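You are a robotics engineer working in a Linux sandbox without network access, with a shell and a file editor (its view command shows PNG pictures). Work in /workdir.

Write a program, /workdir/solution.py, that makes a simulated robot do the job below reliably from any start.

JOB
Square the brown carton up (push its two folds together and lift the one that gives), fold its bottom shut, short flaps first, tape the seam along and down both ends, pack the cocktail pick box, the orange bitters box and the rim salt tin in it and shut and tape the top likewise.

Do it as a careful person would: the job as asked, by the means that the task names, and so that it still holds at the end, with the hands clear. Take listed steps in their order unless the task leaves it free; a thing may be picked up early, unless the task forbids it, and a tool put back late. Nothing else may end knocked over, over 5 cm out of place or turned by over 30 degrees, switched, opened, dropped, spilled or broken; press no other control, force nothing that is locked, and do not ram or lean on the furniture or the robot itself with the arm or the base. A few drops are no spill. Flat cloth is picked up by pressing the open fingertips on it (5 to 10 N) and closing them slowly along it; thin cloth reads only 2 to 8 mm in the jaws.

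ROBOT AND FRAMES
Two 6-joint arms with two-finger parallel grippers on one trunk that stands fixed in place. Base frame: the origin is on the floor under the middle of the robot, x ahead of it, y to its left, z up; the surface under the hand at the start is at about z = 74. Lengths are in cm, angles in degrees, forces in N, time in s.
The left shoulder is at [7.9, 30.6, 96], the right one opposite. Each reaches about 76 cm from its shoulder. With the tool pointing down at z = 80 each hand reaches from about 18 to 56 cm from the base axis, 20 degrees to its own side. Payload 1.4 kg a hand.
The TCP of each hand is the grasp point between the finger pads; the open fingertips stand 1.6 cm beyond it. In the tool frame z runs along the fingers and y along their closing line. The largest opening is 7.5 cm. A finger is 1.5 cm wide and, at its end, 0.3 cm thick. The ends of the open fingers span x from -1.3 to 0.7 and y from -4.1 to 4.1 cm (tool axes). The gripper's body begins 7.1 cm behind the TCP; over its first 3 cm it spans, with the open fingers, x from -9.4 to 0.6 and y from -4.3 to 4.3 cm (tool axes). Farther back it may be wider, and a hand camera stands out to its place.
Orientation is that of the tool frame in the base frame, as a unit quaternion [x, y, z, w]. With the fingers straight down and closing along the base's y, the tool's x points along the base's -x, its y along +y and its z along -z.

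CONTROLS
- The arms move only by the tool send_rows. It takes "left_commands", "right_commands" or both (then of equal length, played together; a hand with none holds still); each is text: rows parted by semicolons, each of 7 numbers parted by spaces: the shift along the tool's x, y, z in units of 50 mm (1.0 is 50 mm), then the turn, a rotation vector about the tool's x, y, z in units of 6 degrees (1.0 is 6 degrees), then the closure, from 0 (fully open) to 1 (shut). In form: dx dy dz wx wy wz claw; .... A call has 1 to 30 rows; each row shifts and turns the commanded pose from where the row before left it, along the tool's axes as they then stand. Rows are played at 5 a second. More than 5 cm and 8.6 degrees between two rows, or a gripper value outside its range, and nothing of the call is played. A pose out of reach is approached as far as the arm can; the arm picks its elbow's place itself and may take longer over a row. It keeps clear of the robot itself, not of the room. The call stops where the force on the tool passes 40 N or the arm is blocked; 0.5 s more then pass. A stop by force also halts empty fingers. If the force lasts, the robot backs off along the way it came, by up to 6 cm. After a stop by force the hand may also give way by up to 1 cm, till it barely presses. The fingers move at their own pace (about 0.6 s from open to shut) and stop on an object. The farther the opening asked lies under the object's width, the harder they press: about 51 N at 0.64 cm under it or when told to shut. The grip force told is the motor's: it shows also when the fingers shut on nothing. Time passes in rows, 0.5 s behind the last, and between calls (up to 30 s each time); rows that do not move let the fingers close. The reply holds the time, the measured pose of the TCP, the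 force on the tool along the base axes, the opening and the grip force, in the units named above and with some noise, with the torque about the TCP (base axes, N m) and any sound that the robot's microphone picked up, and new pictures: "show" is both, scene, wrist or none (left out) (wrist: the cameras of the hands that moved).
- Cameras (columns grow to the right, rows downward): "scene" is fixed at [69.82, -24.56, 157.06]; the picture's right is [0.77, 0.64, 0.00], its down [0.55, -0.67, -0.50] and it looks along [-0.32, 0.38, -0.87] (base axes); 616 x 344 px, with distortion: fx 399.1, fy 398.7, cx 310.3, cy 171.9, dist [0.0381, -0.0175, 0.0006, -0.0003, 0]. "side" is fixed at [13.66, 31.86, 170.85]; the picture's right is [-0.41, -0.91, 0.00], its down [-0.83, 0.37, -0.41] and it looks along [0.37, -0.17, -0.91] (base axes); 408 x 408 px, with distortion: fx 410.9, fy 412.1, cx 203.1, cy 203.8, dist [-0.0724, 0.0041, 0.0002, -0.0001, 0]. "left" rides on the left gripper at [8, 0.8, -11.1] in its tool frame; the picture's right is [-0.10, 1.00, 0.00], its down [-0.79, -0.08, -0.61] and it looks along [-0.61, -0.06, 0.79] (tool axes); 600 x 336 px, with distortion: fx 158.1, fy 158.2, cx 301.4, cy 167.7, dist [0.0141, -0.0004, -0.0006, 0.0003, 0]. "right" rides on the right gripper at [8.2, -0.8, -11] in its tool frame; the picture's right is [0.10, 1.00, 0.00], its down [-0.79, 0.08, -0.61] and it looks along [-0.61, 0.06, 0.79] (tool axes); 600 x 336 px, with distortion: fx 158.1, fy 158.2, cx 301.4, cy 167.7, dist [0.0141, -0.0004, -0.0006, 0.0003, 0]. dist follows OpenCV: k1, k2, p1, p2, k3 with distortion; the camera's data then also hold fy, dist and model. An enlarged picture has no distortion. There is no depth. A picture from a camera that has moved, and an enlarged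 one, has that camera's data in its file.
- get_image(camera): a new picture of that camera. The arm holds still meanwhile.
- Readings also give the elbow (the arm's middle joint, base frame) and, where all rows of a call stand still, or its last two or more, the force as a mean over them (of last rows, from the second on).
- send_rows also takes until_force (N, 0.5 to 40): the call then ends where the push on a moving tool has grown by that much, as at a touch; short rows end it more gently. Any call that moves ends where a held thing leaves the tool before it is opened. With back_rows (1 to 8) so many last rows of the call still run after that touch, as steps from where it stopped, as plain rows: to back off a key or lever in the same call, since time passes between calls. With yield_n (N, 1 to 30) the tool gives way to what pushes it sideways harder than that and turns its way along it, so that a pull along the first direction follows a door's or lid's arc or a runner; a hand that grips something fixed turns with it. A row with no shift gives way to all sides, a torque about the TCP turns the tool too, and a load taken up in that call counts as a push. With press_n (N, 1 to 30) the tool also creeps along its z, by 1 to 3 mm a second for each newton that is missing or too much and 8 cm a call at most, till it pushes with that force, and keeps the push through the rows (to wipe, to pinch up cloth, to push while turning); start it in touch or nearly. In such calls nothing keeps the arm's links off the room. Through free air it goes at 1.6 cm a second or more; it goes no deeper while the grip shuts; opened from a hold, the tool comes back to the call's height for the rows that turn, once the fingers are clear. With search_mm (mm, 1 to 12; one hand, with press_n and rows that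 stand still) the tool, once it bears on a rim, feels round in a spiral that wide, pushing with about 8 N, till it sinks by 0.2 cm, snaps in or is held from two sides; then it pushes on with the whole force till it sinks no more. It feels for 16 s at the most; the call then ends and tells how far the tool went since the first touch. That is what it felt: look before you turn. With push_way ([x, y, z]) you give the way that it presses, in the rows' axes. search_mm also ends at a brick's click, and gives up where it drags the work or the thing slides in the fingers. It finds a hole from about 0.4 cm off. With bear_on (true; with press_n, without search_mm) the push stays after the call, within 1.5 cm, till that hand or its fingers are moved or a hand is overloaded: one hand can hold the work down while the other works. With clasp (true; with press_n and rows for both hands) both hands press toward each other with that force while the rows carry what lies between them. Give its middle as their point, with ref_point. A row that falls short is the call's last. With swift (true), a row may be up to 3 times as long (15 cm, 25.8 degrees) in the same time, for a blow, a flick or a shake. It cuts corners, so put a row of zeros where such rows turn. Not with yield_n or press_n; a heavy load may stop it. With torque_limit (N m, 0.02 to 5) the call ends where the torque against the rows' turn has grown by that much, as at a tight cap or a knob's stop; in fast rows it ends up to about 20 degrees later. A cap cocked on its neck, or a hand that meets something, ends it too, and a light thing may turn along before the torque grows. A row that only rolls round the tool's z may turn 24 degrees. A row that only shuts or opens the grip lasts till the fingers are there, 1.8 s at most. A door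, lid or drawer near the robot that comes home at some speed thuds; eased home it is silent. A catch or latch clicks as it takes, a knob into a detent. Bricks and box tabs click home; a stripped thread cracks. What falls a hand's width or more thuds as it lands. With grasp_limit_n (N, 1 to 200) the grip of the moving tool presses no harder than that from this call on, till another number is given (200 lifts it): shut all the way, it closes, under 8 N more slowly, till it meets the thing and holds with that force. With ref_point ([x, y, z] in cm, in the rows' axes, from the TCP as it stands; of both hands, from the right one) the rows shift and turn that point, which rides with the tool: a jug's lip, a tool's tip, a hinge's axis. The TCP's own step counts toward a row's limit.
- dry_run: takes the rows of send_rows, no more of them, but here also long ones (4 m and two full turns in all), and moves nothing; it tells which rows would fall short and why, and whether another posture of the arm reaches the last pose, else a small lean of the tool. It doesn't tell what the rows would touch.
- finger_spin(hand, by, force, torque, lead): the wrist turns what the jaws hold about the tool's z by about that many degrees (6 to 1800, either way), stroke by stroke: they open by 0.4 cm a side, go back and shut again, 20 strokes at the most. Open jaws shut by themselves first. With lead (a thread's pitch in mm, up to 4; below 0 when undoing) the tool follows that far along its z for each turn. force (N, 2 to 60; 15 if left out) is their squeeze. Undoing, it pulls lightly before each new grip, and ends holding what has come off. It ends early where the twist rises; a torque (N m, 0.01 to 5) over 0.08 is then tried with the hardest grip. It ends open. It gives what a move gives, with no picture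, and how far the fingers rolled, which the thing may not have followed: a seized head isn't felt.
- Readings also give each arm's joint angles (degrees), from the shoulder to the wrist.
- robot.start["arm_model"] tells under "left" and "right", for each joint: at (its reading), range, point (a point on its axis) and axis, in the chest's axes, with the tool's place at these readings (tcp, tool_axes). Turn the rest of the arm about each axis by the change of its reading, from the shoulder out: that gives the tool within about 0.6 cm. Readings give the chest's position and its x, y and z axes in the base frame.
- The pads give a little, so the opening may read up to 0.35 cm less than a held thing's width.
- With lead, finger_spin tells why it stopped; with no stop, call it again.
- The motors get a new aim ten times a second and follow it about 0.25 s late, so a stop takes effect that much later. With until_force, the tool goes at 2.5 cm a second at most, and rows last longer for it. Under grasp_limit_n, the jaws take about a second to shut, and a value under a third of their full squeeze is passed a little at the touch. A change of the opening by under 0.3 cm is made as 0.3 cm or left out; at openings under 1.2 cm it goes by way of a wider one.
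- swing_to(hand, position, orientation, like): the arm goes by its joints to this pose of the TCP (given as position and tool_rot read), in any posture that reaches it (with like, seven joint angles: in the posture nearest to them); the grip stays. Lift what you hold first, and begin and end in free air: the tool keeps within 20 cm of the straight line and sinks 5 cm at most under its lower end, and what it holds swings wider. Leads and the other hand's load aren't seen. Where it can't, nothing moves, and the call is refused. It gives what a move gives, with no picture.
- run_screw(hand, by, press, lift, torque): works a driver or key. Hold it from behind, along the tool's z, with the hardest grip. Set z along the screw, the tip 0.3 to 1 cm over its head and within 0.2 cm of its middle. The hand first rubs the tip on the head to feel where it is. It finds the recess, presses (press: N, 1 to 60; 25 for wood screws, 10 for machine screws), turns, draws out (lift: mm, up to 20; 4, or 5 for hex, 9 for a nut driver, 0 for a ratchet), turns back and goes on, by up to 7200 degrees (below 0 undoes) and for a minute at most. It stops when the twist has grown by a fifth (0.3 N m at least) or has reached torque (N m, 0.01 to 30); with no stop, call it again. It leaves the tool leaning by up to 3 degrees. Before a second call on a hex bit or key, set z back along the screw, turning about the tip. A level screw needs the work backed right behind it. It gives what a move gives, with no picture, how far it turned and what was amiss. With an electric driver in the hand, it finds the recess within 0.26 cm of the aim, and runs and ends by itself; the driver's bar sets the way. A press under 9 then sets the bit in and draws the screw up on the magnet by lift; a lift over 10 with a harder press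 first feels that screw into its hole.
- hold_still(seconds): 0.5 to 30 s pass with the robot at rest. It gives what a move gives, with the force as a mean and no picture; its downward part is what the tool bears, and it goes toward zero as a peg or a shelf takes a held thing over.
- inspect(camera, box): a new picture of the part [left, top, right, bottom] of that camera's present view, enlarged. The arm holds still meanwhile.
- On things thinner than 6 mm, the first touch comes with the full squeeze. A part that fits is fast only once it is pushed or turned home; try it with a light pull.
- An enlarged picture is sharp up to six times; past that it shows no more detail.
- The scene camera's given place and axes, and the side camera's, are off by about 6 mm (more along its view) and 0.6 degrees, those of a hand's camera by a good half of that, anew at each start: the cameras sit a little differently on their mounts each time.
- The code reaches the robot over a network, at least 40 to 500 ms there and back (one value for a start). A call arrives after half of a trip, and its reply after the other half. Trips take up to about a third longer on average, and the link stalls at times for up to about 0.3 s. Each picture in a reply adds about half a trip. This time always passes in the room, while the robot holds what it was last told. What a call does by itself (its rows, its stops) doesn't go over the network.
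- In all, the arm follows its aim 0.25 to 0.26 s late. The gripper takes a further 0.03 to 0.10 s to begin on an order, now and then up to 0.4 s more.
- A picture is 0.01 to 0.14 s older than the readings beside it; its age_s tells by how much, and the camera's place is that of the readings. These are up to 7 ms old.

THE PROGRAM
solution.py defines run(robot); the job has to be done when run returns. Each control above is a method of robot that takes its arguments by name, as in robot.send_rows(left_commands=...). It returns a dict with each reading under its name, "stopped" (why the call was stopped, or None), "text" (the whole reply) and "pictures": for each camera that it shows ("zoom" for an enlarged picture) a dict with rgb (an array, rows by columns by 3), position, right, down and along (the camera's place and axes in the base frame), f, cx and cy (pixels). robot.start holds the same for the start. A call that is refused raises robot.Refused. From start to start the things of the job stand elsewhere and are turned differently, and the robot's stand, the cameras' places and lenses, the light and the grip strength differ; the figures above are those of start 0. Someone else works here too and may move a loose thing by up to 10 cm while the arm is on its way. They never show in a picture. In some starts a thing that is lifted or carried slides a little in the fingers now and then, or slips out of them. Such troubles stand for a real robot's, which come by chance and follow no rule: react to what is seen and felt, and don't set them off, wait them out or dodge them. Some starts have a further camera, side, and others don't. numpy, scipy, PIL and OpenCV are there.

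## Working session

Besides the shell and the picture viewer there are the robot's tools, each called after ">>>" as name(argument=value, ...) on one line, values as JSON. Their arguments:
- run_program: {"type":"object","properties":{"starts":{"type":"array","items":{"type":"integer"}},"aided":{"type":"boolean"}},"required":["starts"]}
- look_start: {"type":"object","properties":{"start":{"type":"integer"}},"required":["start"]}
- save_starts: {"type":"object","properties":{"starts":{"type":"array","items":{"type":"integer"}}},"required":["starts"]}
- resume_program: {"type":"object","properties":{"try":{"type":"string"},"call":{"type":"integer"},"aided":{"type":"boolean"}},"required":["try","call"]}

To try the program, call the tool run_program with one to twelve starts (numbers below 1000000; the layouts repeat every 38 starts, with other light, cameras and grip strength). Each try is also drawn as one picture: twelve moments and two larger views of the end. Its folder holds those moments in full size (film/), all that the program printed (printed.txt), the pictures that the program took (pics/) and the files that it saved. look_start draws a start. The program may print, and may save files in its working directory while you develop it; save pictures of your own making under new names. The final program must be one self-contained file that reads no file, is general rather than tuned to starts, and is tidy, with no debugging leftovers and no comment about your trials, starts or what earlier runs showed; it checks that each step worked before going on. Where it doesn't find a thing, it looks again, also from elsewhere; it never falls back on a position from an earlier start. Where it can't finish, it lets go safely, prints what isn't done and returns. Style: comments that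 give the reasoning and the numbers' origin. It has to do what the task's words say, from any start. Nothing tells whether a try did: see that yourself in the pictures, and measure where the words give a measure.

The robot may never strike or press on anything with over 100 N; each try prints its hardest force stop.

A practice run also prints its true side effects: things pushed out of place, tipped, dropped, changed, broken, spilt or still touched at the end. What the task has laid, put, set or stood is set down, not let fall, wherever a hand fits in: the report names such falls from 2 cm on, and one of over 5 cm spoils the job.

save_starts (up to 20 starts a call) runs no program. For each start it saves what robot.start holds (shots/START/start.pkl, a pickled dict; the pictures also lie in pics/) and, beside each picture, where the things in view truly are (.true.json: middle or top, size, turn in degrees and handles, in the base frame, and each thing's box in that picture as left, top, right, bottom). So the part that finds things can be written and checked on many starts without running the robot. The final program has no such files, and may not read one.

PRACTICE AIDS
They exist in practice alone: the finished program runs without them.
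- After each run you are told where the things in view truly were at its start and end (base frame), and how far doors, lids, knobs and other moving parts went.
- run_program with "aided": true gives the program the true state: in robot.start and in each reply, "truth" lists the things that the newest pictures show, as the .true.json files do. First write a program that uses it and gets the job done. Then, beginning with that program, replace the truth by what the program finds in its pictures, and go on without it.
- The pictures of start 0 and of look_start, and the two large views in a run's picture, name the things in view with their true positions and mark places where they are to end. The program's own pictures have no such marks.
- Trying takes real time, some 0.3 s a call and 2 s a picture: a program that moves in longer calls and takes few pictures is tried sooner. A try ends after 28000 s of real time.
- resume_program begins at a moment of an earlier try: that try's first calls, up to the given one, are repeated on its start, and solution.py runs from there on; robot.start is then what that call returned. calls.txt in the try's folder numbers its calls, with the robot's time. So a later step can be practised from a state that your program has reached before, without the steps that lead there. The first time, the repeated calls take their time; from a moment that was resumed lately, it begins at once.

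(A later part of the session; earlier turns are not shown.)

```bash
cd /workdir; wc -l src/*.py; cat src/h_survey.py; cat dev/t117.py; cat dev/lib.py
```

```text
   130 src/a_geometry.py
   131 src/b_arms.py
   153 src/c_things.py
   224 src/d_seeing.py
    77 src/e_paths.py
   128 src/f_rig.py
   268 src/g_bench.py
   229 src/h_survey.py
   334 src/i_carton.py
   231 src/j_square.py
   165 src/k_fold.py
   251 src/l_handle.py
   262 src/m_tape.py
    99 src/n_pack.py
    42 src/z_job.py
  2724 total


# ---------------------------------------------------------------- the survey

CAMERA = shift(8, 0, -11) @ ry(-37.5) @ rz(90)  # a hand's camera in the tool's frame


def lookouts(bench, hand, middle, count, side=EZ, slant=50):
    """Postures, as unlike each other as may be, in which the hand's camera looks at the middle from that side."""
    rig = bench.rig
    q = bench.random.uniform(LOW + 12, HIGH - 12, (200000, 6))
    q[:, 0] = angle(*(middle - MOUNT[hand])[1::-1]) + q[:, 0] / 3
    eyes = rig.arms[hand].tool(q) @ CAMERA
    x, y, z = at(inv(eyes), middle).T
    # The fingers fill the lower half of the picture.
    aimed = (np.abs(x) < .7 * z) & (np.abs(y + .45 * z) < .22 * z) & (z > 23) & (z < 45)
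    sights = place(eyes) - middle
    q = q[aimed & (unit(sights) @ side > cos(slant)) & (gaps(middle + sights / 4, TRUNK) > 3)]
    q = q[bench.room(hand)(q).min(1) > 3.5]
    chosen = list(q[:1])
    while len(chosen) < min(count, len(q)):
        chosen.append(q[norm((q[:, None] - chosen) / q.std(0)).min(1).argmax()])
    return chosen


def tour(bench, hand, middle, count):
    views, postures = [], lookouts(bench, hand, middle, count)
    while postures:
        bench.go(hand, postures.pop(norm(postures - bench.rig.aim[hand]).argmin()))
        views.append(bench.rig.view(hand))
    bench.go(hand, PARKED)
    return views


def aligned(view, flat):
    """The flat carton's outline in a view whose camera may be several degrees off; None if it does not show."""
    seeming, _ = find(FLAT, [view], place(flat), 8, heading(flat) + np.arange(-12, 13, 6))
    view.eye = flat @ inv(seeming) @ view.eye
    view.balls = at(flat @ inv(seeming), view.balls)
    model = moved(flat, FLAT)
    for reach in (1.5, .8, .4, .3):
        outline = Outline(view, model).match(reach)
        x = solve(lambda x: outline.misses(model, view.eye @ nudge(x)), np.zeros(6), (2, 2, 2, 4, 4, 4), reach / 2)
        view.balls = at(view.eye @ nudge(x) @ inv(view.eye), view.balls)
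        view.eye = view.eye @ nudge(x)
    agreed = (np.abs(outline.misses(model)) < .2).sum()
    return outline if agreed > max(50, .65 * len(outline.part)) else None


def adjust(bench, outlines, names, scales):
    """Fit the arms' faults, the fixed cameras' seats and the named things' places to the outlines."""
    rig, poses = bench.rig, [bench.poses[name] for name in names]
    cameras = list(HANDS) + list(rig.seats)
    x = [rig.arms[hand].faults - FAULTS for hand in HANDS] + list(rig.seats.values()) + [np.zeros(3 * len(names))]
    cuts = np.cumsum([len(part) for part in x])[:-1]
    spread = np.concatenate(2 * [FAULT_SPREADS] + len(rig.seats) * [(.6, .6, 1, .6, .6, .6)] + len(names) * [(3, 3, 10)])

    @functools.cache
    def model(slides):
        return [part for name, t, slide in zip(names, poses, np.reshape(slides, (-1, 3)))
                for part in moved(slid(t, slide), bench.models[name])]

    @functools.cache
    def seen_by(camera, faults, slides):
        mine = [outline for outline in outlines if outline.view.camera == camera]
        if not mine:
            return []
        told = np.array([outline.view.told for outline in mine])
        if camera in HANDS:
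            read = np.array([outline.view.stance[camera][0] for outline in mine])
            eyes = hand_eye(Arm(camera, FAULTS + faults), read, told)
        else:
            eyes = told @ nudge(faults)
        return np.concatenate([outline.misses(model(slides), eye) for outline, eye in zip(mine, eyes)])

    def misses(x):
        *faults, slides = map(tuple, np.split(x, cuts))
        return np.concatenate([seen_by(camera, mine, slides) for camera, mine in zip(cameras, faults)])

    x = np.concatenate(x)
    for scale in scales:
        x = solve(misses, x, spread, scale, noise=.7)  # neighbouring points err alike, so each counts for little
    left, right, *seats, slides = np.split(x, cuts)
    rig.recalibrate({LEFT: FAULTS + left, RIGHT: FAULTS + right}, dict(zip(rig.seats, seats)))
    bench.poses.update({name: slid(t, slide) for name, t, slide in zip(names, poses, slides.reshape(-1, 3))})


def refine(bench, views, reaches):
    names = [name for name in bench.poses if name != LEAFLET]
    for reach in reaches:
        model, others = bench.solids(LEAFLET), bench.solids(*names)
        outlines = [Outline(view.settle(bench.rig.arms, bench.rig.seats), model, others).match(reach) for view in views]
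        adjust(bench, outlines, names, [reach / 2])
    for view in views:
        view.settle(bench.rig.arms, bench.rig.seats)


def edge_points(model):
    return np.concatenate([at(t, shape.points) for shape, t in model if shape.colour])


def top_view(views, points):
    """The median colour that the views show at the points (0 where none does), and how many do."""
    seen = np.array([view.shows(points) for view in views])
    colours = np.sort([view.read(view.rgb, view.project(points)) for view in views] * seen[..., None], 0)
    count = seen.sum(0)
    return np.take_along_axis(colours, -1 - count[None, ..., None] // 2, 0)[0] + 5, count


def find_room(bench, views, free):
    """Find the two walls of the table's corner and the leaflet. Returns the direction toward the back wall."""
    points = ground((40, 0), 85, TABLE)
    top, count = top_view(views, points)
    near = gaps(points, bench.solids())
    grey = np.median(top[(near > 1.5) & (near < 5) & (count > 2)], 0)
    shades = np.where(count[..., None] > 1, top / grey, np.nan)
    paint = (shades[..., 2] / shades[..., 1]).clip(1.08, 1.25)
    rise = np.nan_to_num(np.stack(np.gradient(paint), -1))

    def wall(direction):
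        """The line, beyond what is known to be free, at which the table gives way to blue paint."""
        way = vec(cos(direction), sin(direction), 0)
        nearest = int((free @ way).max())
        sums = np.bincount(np.maximum(np.int32(points @ way + .5) - nearest, 0).ravel(), (rise @ way[:2]).ravel(), 2)[1:]
        return sums.max(), nearest + 1 + sums.argmax()

    lines, ahead = [wall(direction) for direction in range(360)], int(heading(bench.poses[CARTON]))
    back = max(range(ahead - 55, ahead + 56), key=lambda direction: lines[direction][0] + lines[direction + 90][0])
    bench.walls = [beyond(direction, lines[direction][1]) for direction in (back, back + 90)]

    # The leaflet's foot is a white bar, 44 cm long, with grey table before it and at both its ends.
    white = np.nan_to_num(shades.min(-1) - 1).clip(0, .6)
    possible = (gaps(points, bench.walls) > 10) & (at(rz(-back), points - place(bench.poses[CARTON]))[..., 0] > 10)
    best = []
    for turn in range(back - 50, back + 51, 2):
        x, y, _ = at(rz(-turn), ground((0, 0), 28, 0)).transpose(2, 0, 1)
        bar = (np.abs(x - 1.5) < 1.5) & (np.abs(y) < 22)
        rim = (np.abs(x + 1) < 2.5) & (np.abs(y) < 27) & ((x < -.5) | (np.abs(y) > 23))
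        scores = possible * cv2.filter2D(white, -1, bar / bar.sum() - rim / rim.sum())
        best.append((scores.max(), turn, points.reshape(-1, 3)[scores.argmax()]))
    _, turn, foot = max(best)
    bench.poses[LEAFLET] = pose(foot) @ rz(turn) @ shift(-1, 0, 0)  # its lowest strip lies in shadow
    return back


def find_things(bench, views):
    """Add those of the gun, the goods and their boards that show in the views.

    The goods share a board. The blue box is sought only between the other two, since a glimpse of the blue wall
    may look like it. Returns the likeliest places of the things that do not show well enough.
    """
    missing = {}
    for name in (BITTERS, SALT, PICKS, TAPE_GUN):
        if name not in bench.poses and not (name == PICKS and missing):
            beside = [place(bench.poses[other]) for other in GOODS if other in bench.poses and name in GOODS]
            (x, y, _), radius = (np.mean(beside, 0), 26 // len(beside)) if beside else (place(bench.poses[CARTON]), 62)
            t, share = find(MODELS[name], views, vec(x, y, TABLE + BOARD + RESTS[name]), radius, TURNS[name], bench.solids())
            note(name, share)
            if share > .3:
                bench.poses[name] = t
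            else:
                missing[name] = place(t)
    for name, load in ((GUN_BOARD, TAPE_GUN), (GIFT_BOARD, PICKS)):
        if not missing:
            near = vec(*place(bench.poses[load])[:2], TABLE + BOARD / 2)
            bench.poses[name], _ = find(MODELS[name], views, near, 12, range(0, 180, 8), bench.solids())
    return missing


def find_flat(bench):
    """Roughly where two views agree that the flat carton lies, and the fixed cameras' views."""
    rig, views = bench.rig, []
    for turns in ((0, 0), (0, 50), (-45, -10)):  # an arm may hide it
        rig.move({hand: [PARKED + (turn, 0, 0, 0, 0, 0)] for hand, turn in zip(HANDS, turns)}, 22)
        views += pictures(bench)
        rig.move({hand: [PARKED] for hand in HANDS}, 22)
        for flat in guesses(FLAT, views, vec(35, 0, TABLE), 45, range(-80, 81, 8), count=2):
            confirmed = sum(bool(aligned(view, flat)) for view in views)
            note('flat', place(flat), heading(flat), confirmed)
            views = [view.settle(rig.arms, rig.seats) for view in views]
            if confirmed > 1:
                return flat, [view for view in views if view.camera in rig.seats]
    raise Trouble("the flat carton is not found")


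def survey(bench):
    """Find everything, and learn from the pictures how far the arms are from where they are read."""
    rig = bench.rig
    free = [bench.body(hand).balls(q) for hand in HANDS for q in (rig.aim[hand], PARKED)]
    flat, views = find_flat(bench)
    bench.poses, bench.models[CARTON] = {CARTON: flat}, FLAT
    # Until the room is known, the arms stay high over ground that is known to be free.
    free = np.concatenate(free + [edge_points(moved(flat, FLAT)), list(itertools.product((-6, 14), (-41, 41), [0]))])
    bench.walls = [beyond(a, (free @ (cos(a), sin(a), 0)).max() + 7) for a in range(0, 360, 20)]
    bench.walls += moved(shift(0, 0, 7), TABLE_TOP)
    middle = place(flat)
    views += [view for hand in HANDS for view in tour(bench, hand, middle, 10)]
    outlines = [outline for outline in (aligned(view, flat) for view in views) if outline]
    for hand in 2 * HANDS:
        if sum(outline.view.camera == hand for outline in outlines) < 5:
            views += (more := tour(bench, hand, middle, 6))
            outlines += [outline for outline in (aligned(view, flat) for view in more) if outline]
    if min(sum(outline.view.camera == hand for outline in outlines) for hand in HANDS) < 3:
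        raise Trouble("the flat carton is not found")
    adjust(bench, outlines, [CARTON], (3, 1, .3))
    refine(bench, views, (1.5, 1, .4))

    back = find_room(bench, views, free)
    room, front = rz(back), at(rz(-back), edge_points(bench.solids()))[:, 0].min()
    # In the side wall, from 30 cm before the table, is a door, which needs 17 cm of room.
    side_wall = at(inv(room) @ bench.walls[1][1], -50 * EX)[1]
    walls = bench.walls + [(Shape((50, 17, 100)), room @ shift(front - 32 - 50, side_wall, 100))]
    bench.walls = walls + moved(shift(0, 0, 10), TABLE_TOP)
    missing = {}
    for aside, deeper in ((33, 3), (45, 10), (25, 20)):
        count = len(views)
        for target in [middle + at(room, (deeper, side * aside, 0)) for side in (1, -1)] + list(missing.values()):
            views += tour(bench, LEFT if at(inv(room), target - middle)[1] > 0 else RIGHT, target, 3)
        missing = find_things(bench, views[:22:3] + views[count:])
        if not missing:
            break
    else:
        raise Trouble("not found: " + ", ".join(missing))
    refine(bench, views, (.8, .4, .3))
    # The table reaches at least as far as what lies on it. Past the job's things, others may lie.
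    lying = at(inv(room), edge_points(bench.solids(TAPE_GUN)))
    bench.off_table = [beyond(back + 180, -lying[:, 0].min())]
    bench.walls = walls + [(Shape((200, 50, 6)), room @ shift(0, lying[:, 1].min() - 62, TABLE + 6))]
    set_carton(bench, bench.poses[CARTON] @ LYING)
from lib import *
import lib
lib.cerr=lambda *a:''
b=bench(33)
for g in GOODS: b.packed[g]=b.poses.pop(g)
set_carton(b,shift(45,6,79.23)@rz(60),opening=90,upper=SHUT,lower=SHUT)
st={h:(PARKED,0) for h in HANDS}
V=[View(c,loadpic(f'/workdir/runs/111_start603/pics/{n}_{c}.png'),st).settle(b.rig.arms,{c:np.zeros(6)}) for n,c in((692,'scene'),(693,'side'))]
lib.pictures=lambda b:V;lib.note=lambda *a:print(np.round(a[1].max(),1),len(a[1]))
try: look(b,alternatives=[dict(upper=(54,90,54,90))]);print(place(b.poses[CARTON]),heading(b.poses[CARTON],1),b.folds)
except Trouble as e: print(e)
T=shift(49.05,39.4,80.1)@rz(-169+90)
for base in (0,.9):
    fr=shift(0,0,base)@b.poses[CARTON];level=pose(r=fr[:3,:3]);model=moved(level,b.models[CARTON])
    print([(place(g)[:2].tolist(),round(heading(g@level,1))) for g in guesses(model,V,place(fr),55,range(-88,89,8),b.solids(CARTON))])
# seat each camera on the flat carton of the first pictures (true pose), as the survey would
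F=shift(39.8,17.3,74)@rz(0)@shift(0,-7.5,0)
for v,n in zip(V,('000_scene','000_side')):
    u=View(v.camera,loadpic(f'/workdir/runs/111_start603/pics/{n}.png'),st).settle(b.rig.arms,{v.camera:np.zeros(6)})
    B=bench(33);M=[p for k in (CARTON,*GIFTS,TAPE_GUN,GUN_BOARD) for p in moved(B.poses[k],B.models[k])]
    x,share,cnt=fit(lambda x:moved(pose((45,10,75))@nudge(x)@pose((-45,-10,-75)),M),(1,1,1,.6,.6,.6),[u],[])
    v.eye=inv(pose((45,10,75))@nudge(x)@pose((-45,-10,-75)))@v.eye;print(x,share)
look(b,alternatives=[dict(upper=(54,90,54,90))]);print(place(b.poses[CARTON]),heading(b.poses[CARTON],1),b.folds)
import glob as _g,os,sys,time
os.environ['OMP_NUM_THREADS']='1';os.environ['OPENBLAS_NUM_THREADS']='1'
from common import truth,start,save,grid,loadpic,ortho,pickle,json,glob
for _f in sorted(_g.glob('/workdir/src/*.py')): exec(compile(open(_f).read(),_f,'exec'))
np.set_printoptions(precision=2,suppress=True,linewidth=200)
class Fake:
    def __init__(s,n): s.start=start(n)
FLAT=moved(LYING,carton_model(2))
def trueposes(T):
    P={};T=dict(T)
    if 'red tape gun' in T: T['tape gun']=T['red tape gun']
    if 'brown carton back wall' in T:
        c=T['brown carton back wall'];a=c['axis'];yaw=T['brown carton']['yaw']+90 if 'brown carton' in T else angle(-a[1],-a[0])
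        P[CARTON]=shift(*c['centre'][:2],74)@rz(yaw)@shift(0,7.5,0)
    for k in MODELS:
        if k in T: P[k]=pose(T[k]['centre'])@rz(T[k]['yaw']+90*(k=='tape gun board'))
    return P
def show(v,model,others=(),sc=1.5,reach=.4):
    im=cv2.resize(v.rgb.clip(0,255).astype(np.uint8),None,fx=sc,fy=sc,interpolation=cv2.INTER_CUBIC)
    o=Outline(v,model,others);a=o.pixels.copy();o.match(reach)
    for p,q,f,s in zip(a,o.pixels,o.found,o.scale):
        ok=f and norm(p-q)/s<.2
        cv2.circle(im,tuple(np.int32((p+.5)*sc).tolist()),1,(0,255,0) if ok else (255,0,255),-1)
    return im
class _U(pickle.Unpickler):
    def persistent_load(s,k): return globals().get(k)
def load(f): return _U(open(sorted(glob.glob('/workdir/runs/'+f))[-1],'rb')).load()
def views(run):
    V=load(run+'/views.pkl')
    for v in V:
        v.rgb=(cv2.imdecode(v.rgb,1) if v.rgb.ndim<3 else v.rgb).astype(np.float32);soft=cv2.GaussianBlur(v.rgb,(0,0),.8)+6;v.chroma=-1.5*np.diff(soft)/soft.sum(-1,keepdims=True)
    return V
def note(*a): print(*a)
def sv(n):
    D,poses,faults,seats,T,E=pickle.load(open(f'/tmp/sv{n}.pkl','rb'));V=[]
    for d in D: v=View.__new__(View);v.__dict__.update(d);v.stance={h:s[::2] for h,s in v.stance.items()};V.append(v)
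    b=Bench(Rig(Fake(n%38)));b.rig.recalibrate({h:np.delete(f,12) for h,f in faults.items()},seats);b.poses=poses;b.models[CARTON]=FLAT
    return b,V,T,E
def crop(v,P,half,size=300,model=None):
    u=v.project(P);r=half*v.focus[0]/dot(P-place(v.eye),v.eye[:3,2]);k=size/2/r
    M=np.array([[k,0,size/2-k*u[0]],[0,k,size/2-k*u[1]]]);im=cv2.warpAffine(v.rgb.clip(0,255).astype(np.uint8),M,(size,size),flags=cv2.INTER_CUBIC)
    for sh,t in model or []:
        if not hasattr(sh,'points'): sh=Shape(sh.half,CARD,sh.round)
        for p in v.project(at(t,sh.points)): cv2.circle(im,tuple(np.int32(np.round(M@[*p,1])).tolist()),1,(0,255,255),-1)
    return im
ALL=sorted(int(f[14:-4]) for f in glob.glob("/workdir/dev/b[0-9]*.pkl"))
def bench(n):
    P,W,O,F=pickle.load(open(f'/workdir/dev/b{n}.pkl','rb'));b=Bench(Rig(Fake(n)));b.rig.recalibrate(F,b.rig.seats)
    P[CARTON]=P[CARTON]@shift(0,-7.5,0);b.poses=P;b.models[CARTON]=FLAT;b.walls=[(Shape(h),t) for h,t in W];b.off_table=[(Shape(h),t) for h,t in O];b.rig.aim={h:PARKED for h in HANDS}
    return b
class Dummy:
    def hold_still(s,**k): pass
def dry(n):
    """bench whose moves only update the aims"""
    global look
    b=bench(n);r=b.rig;r.robot=Dummy();set_carton(b,b.poses[CARTON]@LYING)
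    def move(paths,speed=8,loads=None,widths=None,rest=1,**o):
        for h,q in paths.items(): r.aim[h]=np.array(q)[-1];r.width[h]=float(np.ravel((widths or {}).get(h,r.width[h]))[-1])
    r.move=move;r.opening=lambda h:r.width[h];r.posture=lambda h:r.aim[h]
    G=globals();G['look']=lambda *a,**k:None;G['locate']=G['feel_gun']=G['look'];G['holds']=lambda *a:True
    return b
def top(b,extra=(),plans=(),sc=3.2):
    im=np.full((int(130*sc),int(160*sc),3),255,np.uint8)
    P=lambda p:np.int32(np.stack([(80-p[...,1])*sc,(105-p[...,0])*sc],-1))
    def draw(model,c):
        for sh,t in model:
            if sh.round: pts=np.array([(sh.half[0]*cos(a),sh.half[0]*sin(a),z*sh.half[2]) for a in range(0,360,20) for z in (-1,1)])
            else: pts=np.array(list(itertools.product((-1,1),repeat=3)))*sh.half
            cv2.polylines(im,[cv2.convexHull(P(at(t,pts)))],True,c,1)
    draw(TRUNK,(0,0,0));draw(b.walls,(0,0,255));draw(b.off_table,(0,160,0));draw(b.solids(),(180,100,0));draw(extra,(255,0,0))
    for pl in plans:
        for p,r in zip(pl.balls[len(pl.balls)//2],pl.radii): cv2.circle(im,tuple(P(p).tolist()),int(r*sc),(120,120,120),1)
    for h in HANDS: cv2.circle(im,tuple(P(MOUNT[h]).tolist()),4,(0,0,0),-1)
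    return im
def ctruth(): return ''
def why(b,hand,q):
    body,o=b.body(hand),b.body(OTHER[hand]);B=body.balls(q);d={k:moved(t,b.models[k]) for k,t in b.poses.items()};d.update(walls=b.walls,table=TABLE_TOP,ceil=CEILING)
    r={k:(gaps(B,m)-body.radii)[body.part>0].min() for k,m in d.items()};r['own']=own_gap(body,B)+1;r['other']=gap_between(B,body.radii,o.balls(b.rig.aim[o.arm.hand]),o.radii)
    return np.int32(q),{k:round(float(v),1) for k,v in r.items() if v<4}
_go=Bench.go
def go_(s,hand,goal,*a,**k):
    try: _go(s,hand,goal,*a,**k)
    except Trouble:
        print(hand,'from',*why(s,hand,s.rig.aim[hand]),'to',*why(s,hand,goal));raise
Bench.go=go_
def drify(b):
    r=b.rig;r.robot=Dummy()
    def move(paths,speed=8,loads=None,widths=None,rest=1,**o):
        for h,q in paths.items(): r.aim[h]=np.array(q)[-1];r.width[h]=float(np.ravel((widths or {}).get(h,r.width[h]))[-1])
    r.move=move;r.opening=lambda h:r.width[h];r.posture=lambda h:r.aim[h]
    G=globals();G['look']=G['locate']=lambda *a,**k:None;G['holds']=lambda *a:True;G['fit']=lambda *a:(0,1,0);G['terr']=lambda *a:""
    return b
```

```bash
cd /workdir; ls runs/113_start742 runs/113_start742/film | head -30; ls runs/113_start742/pics | grep png | tr '\n' ' ' | head -c 4000; echo; ls runs/113_start724/pics | grep png | tail -30 | tr '\n' ' '; echo; tail -25 runs/113_start724/calls.txt | cut -c1-160; cat src/l_handle.py
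```

```text
runs/113_start742:
calls.txt
film
film.png
pics
printed.txt
solution.py

runs/113_start742/film:
00_0s.png
01_43s.png
02_87s.png
03_144s.png
04_199s.png
05_286s.png
06_352s.png
07_491s.png
08_674s.png
09_813s.png
10_955s.png
11_1103s.png
000_left.png 000_right.png 000_scene.png 000_side.png 002_scene.png 003_side.png 004_left.png 005_right.png 009_left.png 011_left.png 014_left.png 016_left.png 019_left.png 021_left.png 024_left.png 027_left.png 029_left.png 032_left.png 036_right.png 038_right.png 041_right.png 043_right.png 046_right.png 049_right.png 051_right.png 054_right.png 056_right.png 059_right.png 063_left.png 065_left.png 068_left.png 072_left.png 074_left.png 077_left.png 081_left.png 083_left.png 086_left.png 088_left.png 090_left.png 093_left.png 097_scene.png 098_side.png 099_left.png 100_right.png 103_left.png 106_left.png 108_left.png 110_left.png 113_left.png 115_left.png 117_left.png 120_left.png 122_left.png 124_left.png 128_right.png 130_right.png 132_right.png 135_right.png 137_right.png 139_right.png 142_right.png 144_right.png 146_right.png 150_right.png 153_left.png 156_left.png 158_left.png 161_left.png 164_left.png 166_left.png 170_left.png 172_left.png 174_left.png 176_left.png 179_left.png 181_left.png 184_scene.png 185_side.png 186_left.png 187_right.png 190_left.png 192_left.png 194_left.png 197_left.png 199_left.png 201_left.png 203_left.png 206_left.png 208_left.png 211_left.png 215_right.png 217_right.png 219_right.png 221_right.png 223_right.png 226_right.png 228_right.png 230_right.png 232_right.png 234_right.png 238_left.png 240_left.png 242_left.png 244_left.png 248_left.png 250_left.png 253_left.png 255_left.png 258_left.png 260_left.png 262_left.png 265_left.png 268_scene.png 269_side.png 270_left.png 271_right.png 274_left.png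 276_left.png 278_left.png 280_left.png 282_left.png 285_left.png 287_left.png 289_left.png 291_left.png 293_left.png 296_right.png 299_right.png 301_right.png 303_right.png 306_right.png 308_right.png 310_right.png 312_right.png 314_right.png 317_right.png 320_left.png 322_left.png 325_left.png 328_left.png 330_left.png 332_left.png 335_left.png 337_left.png 339_left.png 343_left.png 345_left.png 347_left.png 350_scene.png 351_side.png 352_left.png 353_right.png 356_left.png 358_left.png 360_left.png 362_left.png 364_left.png 366_left.png 368_left.png 370_left.png 373_left.png 375_left.png 378_right.png 380_right.png 382_right.png 384_right.png 386_right.png 388_right.png 390_right.png 393_right.png 395_right.png 397_right.png 400_left.png 402_left.png 404_left.png 406_left.png 408_left.png 411_left.png 414_left.png 416_left.png 418_left.png 420_left.png 422_left.png 425_left.png 428_scene.png 429_side.png 430_left.png 431_right.png 434_left.png 436_left.png 438_left.png 440_left.png 442_left.png 444_left.png 446_left.png 449_left.png 452_left.png 454_left.png 457_right.png 459_right.png 461_right.png 463_right.png 465_right.png 467_right.png 469_right.png 471_right.png 473_right.png 475_right.png 480_left.png 482_left.png 484_left.png 487_left.png 489_left.png 491_left.png 494_left.png 497_left.png 499_left.png 502_left.png 504_left.png 506_left.png 
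445_scene.png 446_side.png 447_left.png 448_right.png 450_right.png 452_right.png 455_right.png 458_right.png 461_right.png 463_right.png 467_right.png 469_right.png 472_right.png 475_scene.png 476_side.png 477_left.png 478_right.png 480_scene.png 481_side.png 482_left.png 483_right.png 485_right.png 487_right.png 490_right.png 493_right.png 496_right.png 498_right.png 503_right.png 505_right.png 508_right.png 
448 1020.8 s send_rows
449 1021.0 s get_image
450 1027.9 s send_rows
451 1030.2 s send_rows
452 1030.4 s get_image
453 1035.5 s send_rows
454 1040.7 s send_rows
455 1040.9 s get_image
456 1047.8 s send_rows
457 1050.1 s send_rows
458 1050.3 s get_image
459 1055.2 s send_rows
460 1055.4 s get_image
461 1062.2 s send_rows
462 1063.3 s send_rows
463 1070.3 s send_rows
464 1070.5 s get_image
465 1075.0 s send_rows
466 1075.2 s get_image
467 1082.1 s send_rows
468 1086.6 s send_rows
469 1086.9 s get_image
470 1093.7 s send_rows
471 1095.3 s send_rows
472 1098.0 s send_rows


# ---------------------------------------------------------------- taking up and setting down

GUN_WEIGHT, GUN_MIDDLE = 3.6, vec(2.5, -.5, 0)  # in N, and where it acts: near the roll's middle
LIFT = 5.  # enough to clear the goods, which are up to 4 cm high
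AWAY = shift(0, 0, -100)  # where a thing is in nobody's way
MISSES = [shift(1.5 * cos(way), 1.5 * sin(way), 0) for way in (0, 120, 240)]  # a thing lands a little off its aim


def nearer_hand(t):
    return min(HANDS, key=lambda hand: norm(MOUNT[hand] - place(t)))


def footprint(bench, name, poses):
    """The balls on which the thing lies in these poses, their radii, and how far they are from the boards."""
    balls = BALLS[name][BALLS[name][:, 3] > RESTS[name] - .1]
    points = at(poses, balls[:, :3])
    return points, balls[:, 3], gaps(points * (1, 1, 0) + TABLE * EZ, bench.solids(*set(bench.poses) - {GUN_BOARD, GIFT_BOARD}))


def laid(bench, name, t):
    """The pose t, brought down on a board or on the table; or half way, if it is across a board's edge."""
    on_board = footprint(bench, name, t)[2] < .1
    return shift(*place(t)[:2], TABLE + RESTS[name] + BOARD * np.mean([on_board.any(), on_board.mean() > .5])) @ rz(heading(t))


def locate(bench, name, hand=None):
    """Find a loose thing anew; if it does not show from here, look for it with that hand's camera."""
    views, model, others = pictures(bench), bench.models[name], bench.solids(name)

    def try_out(guess):
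        guess = laid(bench, name, guess)
        x, share, count = fit(lambda x: moved(slid(guess, x), model), (2, 2, 10), views, others)
        return share * (count > 10), laid(bench, name, slid(guess, x))

    for _ in range(3):
        t = bench.poses[name]
        results = [try_out(t)]
        if first(results[0]) < .5:
            results += [try_out(find(model, views, vec(*place(t)[:2], TABLE + base + RESTS[name]), 16, TURNS[name], others)[0])
                        for base in (BOARD, 0)]
        share, t = max(results, key=first)
        note('locate', name, share, len(results), terr(name, t))
        if share > .35:
            alike = np.round((heading(bench.poses[name]) - heading(t)) / PERIODS[name]) * PERIODS[name]
            bench.poses[name] = t @ rz(alike)
            return
        views += tour(bench, hand or nearer_hand(t), place(bench.poses[name]), 3)
    raise Trouble(f"the {name} is lost from sight")


def grasping(name, tools, liking=0., grasps=None):
    """Come down on a thing with open jaws. Played backward, it is letting go."""
    above = shift(0, 0, LIFT) @ tools
    return Stroke(table_of([above, shift(0, 0, LIFT / 2) @ tools, tools]), 3 * [MODELS[name]], min(WIDTHS[name] + 2.6, WIDE),
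                  touching=10, liking=liking, grasps=np.arange(len(tools)) if grasps is None else grasps)


@functools.cache
def grasp_tools(name):
    """The ways to hold a thing, as the tool's poses in its frame, and how they are liked.

    Leaning sideways, the hand reaches farther. Its hold is then good enough only to fetch the thing.
    """
    along, heights = {TAPE_GUN: ((-6.5, -8, -10), [-1.6]), PICKS: (np.arange(-3, 3.1, .75), [-.3]),
                      BITTERS: (range(-3, 4), (-.4, .7)), SALT: ([-.2], (-.4, .6))}[name]
    gun = name == TAPE_GUN
    square = choices(along, heights, (0, 180) if gun else [0], (-50, -40, -30, -20, -10, *range(0, 33, 4)), [0])
    leaning = (choices(along, heights, (0, 180), range(-30, 31, 10), (-20, 20)) if gun
               else choices([0], [0], [0], range(-45, 31, 15), (-30, -18, 18, 30)))
    x, z, yaw, pitch, lean = np.hstack([square, leaning]) if gun or name == BITTERS else square
    return (tips_at(x, HANDLE_Y * gun, z, rz(yaw) @ rx(lean) @ ry(pitch) @ DOWN),
            -np.abs(pitch) / 300 - np.abs(x) / 40 - (z - z.min()) / 12 - np.abs(lean) / 100)


@functools.cache
def any_grasp(name):
    tools, liking = grasp_tools(name)
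    grasps, alike = choices(range(len(tools)), range(0, 360, PERIODS[name]))
    grasps = grasps.astype(int)
    stroke = grasping(name, rz(alike) @ tools[grasps], liking[grasps], grasps)
    if name == TAPE_GUN:  # its hard grip tilts it if the jaws lean, so that is the last resort
        stroke.merit = np.minimum(stroke.merit, 1 - 2 * np.abs(stroke.tools[:, -1, 2, 1]))
    return stroke


def matching(takes, leaves):
    """The merit of the best plans for taking and for leaving a thing that hold it alike, and those plans."""
    best = {plan.grasp: plan for plan in leaves[::-1]}
    pairs = [(plan, best[plan.grasp]) for plan in takes if plan.grasp in best]
    return max([(min(a.merit, b.merit), (a, b)) for a, b in pairs], key=liked, default=(-1, ()))


def reach_for(bench, name, planner):
    """Bring a hand over the thing, and see that it has stayed put meanwhile. Returns the planner's plans."""
    for _ in range(4):
        t = bench.poses[name]
        merit, plans = planner(t)
        if not plans:
            raise Trouble(f"the hands cannot get at the {name}")
        note('take', name, merit, plans[0].hand)
        bench.ready(plans[0])
        locate(bench, name, plans[0].hand)
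        change = bench.poses[name] @ inv(t)
        if norm(at(change @ t, BALLS[name][:, :3]) - at(t, BALLS[name][:, :3])).max() < 1.2:
            plans[0].frames = change @ plans[0].frames
            bench.ready(plans[0])
            return plans
    raise Trouble(f"the {name} does not stay put")


def take(bench, name, plan):
    rig, hand, t = bench.rig, plan.hand, bench.poses[name]
    bench.play([plan])
    bench.grip({hand: 0}, grasp_limit_n=200 if name == TAPE_GUN else 15)  # the goods' boxes are thin
    held = inv(plan.frames[-1] @ plan.tools[-1]) @ t
    bench.held[hand] = name, held, plan
    if not holds(bench, hand):
        del bench.held[hand]
        bench.grip({hand: WIDE})
        bench.play([plan], STEPS[::-1])
        raise Trouble(f"the fingers have missed the {name}")
    bench.homes.setdefault(name, bench.poses.pop(name))
    bench.cargo[hand] = np.vstack([cargo_of(name, shift(0, 0, slide) @ held) for slide in (0, 3)])  # it may slide that far
    rig.borne[hand] = [(at(held, GUN_MIDDLE), GUN_WEIGHT * EZ) if name == TAPE_GUN else (place(held), EZ)]
    rig.move({hand: bench.postures(plan)[::-1]}, 5)


def cargo_of(name, held):
    return np.column_stack([at(held, BALLS[name][:, :3]), BALLS[name][:, 3]])


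def holds(bench, hand):
    """Tell whether the jaws are as wide as the thing. The pads give a little; jaws that lean on it stay wider."""
    name, held, _ = bench.held[hand]
    return -.6 < bench.rig.opening(hand) - WIDTHS[name] < .4 + 2.5 * abs(held[1, 2])


def let_go(bench, hand, width, t):
    """Open the jaws, and note the pose in which the thing is left."""
    bench.poses[bench.held.pop(hand)[0]] = t
    bench.cargo[hand], bench.rig.borne[hand] = NOTHING, []
    for opening in (0, width, width):  # first the arm ceases to bear the weight, or it would spring up
        with contextlib.suppress(Blocked):
            bench.rig.move({hand: [bench.rig.aim[hand]]}, 4, widths={hand: opening})


def set_down(bench, plan):
    """The hand stops where it feels the table, since the thing may have slid down in the fingers."""
    bench.clear_way(plan)
    bench.go(plan.hand, bench.postures(plan)[0], 15)
    try:
        bench.rig.move({plan.hand: bench.postures(plan)}, 2.5, until_force=12)
    except Blocked:
        note('touched down', bench.lag(plan, -1), bench.rig.force(plan.hand))
        if norm(bench.lag(plan, -1)) > 4:
            raise
    let_go(bench, plan.hand, plan.stroke.widths[-1], plan.frames[-1])
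    bench.play([plan], STEPS[-2::-1], 8)


def empty_hands(bench):
    """Put what is still held back where it was taken from, and find what has fallen."""
    for hand, (name, held, plan) in list(bench.held.items()):
        if holds(bench, hand):
            with contextlib.suppress(Trouble):
                bench.stand_by(OTHER[hand], plan)
            set_down(bench, plan)
        else:
            let_go(bench, hand, WIDE, laid(bench, name, bench.rig.tool(hand) @ held))
            bench.draw_back()
            locate(bench, name)


def fetching(bench, name, hand, start):
    """The planner for taking the thing from the start to some goal."""
    def plans(t):
        return bench.plans(hand, any_grasp(name), t, [name], 200)

    takes = plans(start)
    return lambda goal: matching(takes, takes and plans(goal))


def transfer(bench, name, goal):
    plans = reach_for(bench, name, lambda t: max([fetching(bench, name, hand, t)(goal) for hand in HANDS], key=liked))
    take(bench, name, plans[0])
    set_down(bench, plans[1])
    locate(bench, name)


def resting_places(bench, name):
    """Poses in which the thing lies free and level, on a board or on the table; roomy and near ones first.

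    Few places suit the gun, so its board is searched finely, and its broad roll may stand out over the edge.
    """
    t, balls, gun = bench.poses[name], BALLS[name], name == TAPE_GUN
    ways, turns = np.arange(-30, 31), np.arange(0, PERIODS[name], 10) - PERIODS[name] // 40 * 20
    x, y, turn, base = np.hstack([choices(ways[::step], ways[::step], turns[::step], [base]) for step, base in ((2, 0), (2 - gun, BOARD))])
    poses = shift(t[0, 3] + x, t[1, 3] + y, TABLE + base + RESTS[name]) @ rz(heading(t) + turn)
    foot, radii, off_boards = footprint(bench, name, poses)
    on_board = 9 * (off_boards.max(1) < .1) + 2 * gun * (off_boards.max(1) < 1.6)
    room = np.minimum.reduce([
        np.where(base > 0, on_board, (off_boards - radii).min(1) + 1), gaps(foot, bench.off_table).min(1) - .5,
        (gaps(at(poses, balls[:, :3]), bench.solids(name, GUN_BOARD, GIFT_BOARD) + bench.walls + TRUNK) - balls[:, 3]).min(1)])
    order = np.argsort(np.hypot(x, y) + np.abs(turn) / 15 + 100 * (room < 3))
    return poses[order[room[order] > 1.2]]


def judges_of_place(bench, name, planner):
    """How well the planner likes the thing near a goal, and how well a hand can bring it there."""
    fetchers = [fetching(bench, name, hand, bench.poses[name]) for hand in HANDS]
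    return [lambda goal, miss=miss: planner(goal @ miss)[0] for miss in MISSES] + [lambda goal: max(fetch(goal)[0] for fetch in fetchers)]


def relocate(bench, name, planner):
    """Lay the thing where the planner likes it clearly better. Tells whether there was such a place."""
    t = bench.poses[name]
    goal, better = best_of(resting_places(bench, name), judges_of_place(bench, name, planner), .7)
    note('fetch', name, better, goal is not None and (place(goal) - place(t), heading(goal) - heading(t)))
    if goal is None or better < planner(t)[0] + .1:
        return False
    transfer(bench, name, goal)
    return True


def leaving_free(name, other, bench):
    """The planner that tells how well a pose of the other thing lets the hands get at the named one."""
    def plan(t):
        return max([best_plan(supposing(bench, {other: t}), hand, any_grasp(name), bench.poses[name], [name]) for hand in HANDS], key=first)
    return plan


def make_room(bench, name):
    """If one of the goods or the carton keeps the hands from the thing, move that away. Tells whether it did."""
    for other in [other for other in (*GOODS, CARTON) if other in bench.poses and other != name]:
        planner = leaving_free(name, other, bench)
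        if planner(bench.poses[other])[1] or not planner(AWAY)[1]:
            continue
        if other == CARTON:
            position(bench, functools.partial(leaving_free, name, CARTON))
            raise Trouble(f"the {name} lies too close to the carton")  # the step has to be planned anew
        return relocate(bench, other, planner)
    return False


def within_reach(bench, name, planner):
    """If the planner cannot well take the thing where it lies, lay it where it can."""
    for _ in range(3):
        if planner(bench.poses[name])[0] > .3 or not (make_room(bench, name) or relocate(bench, name, planner)):
            return
```

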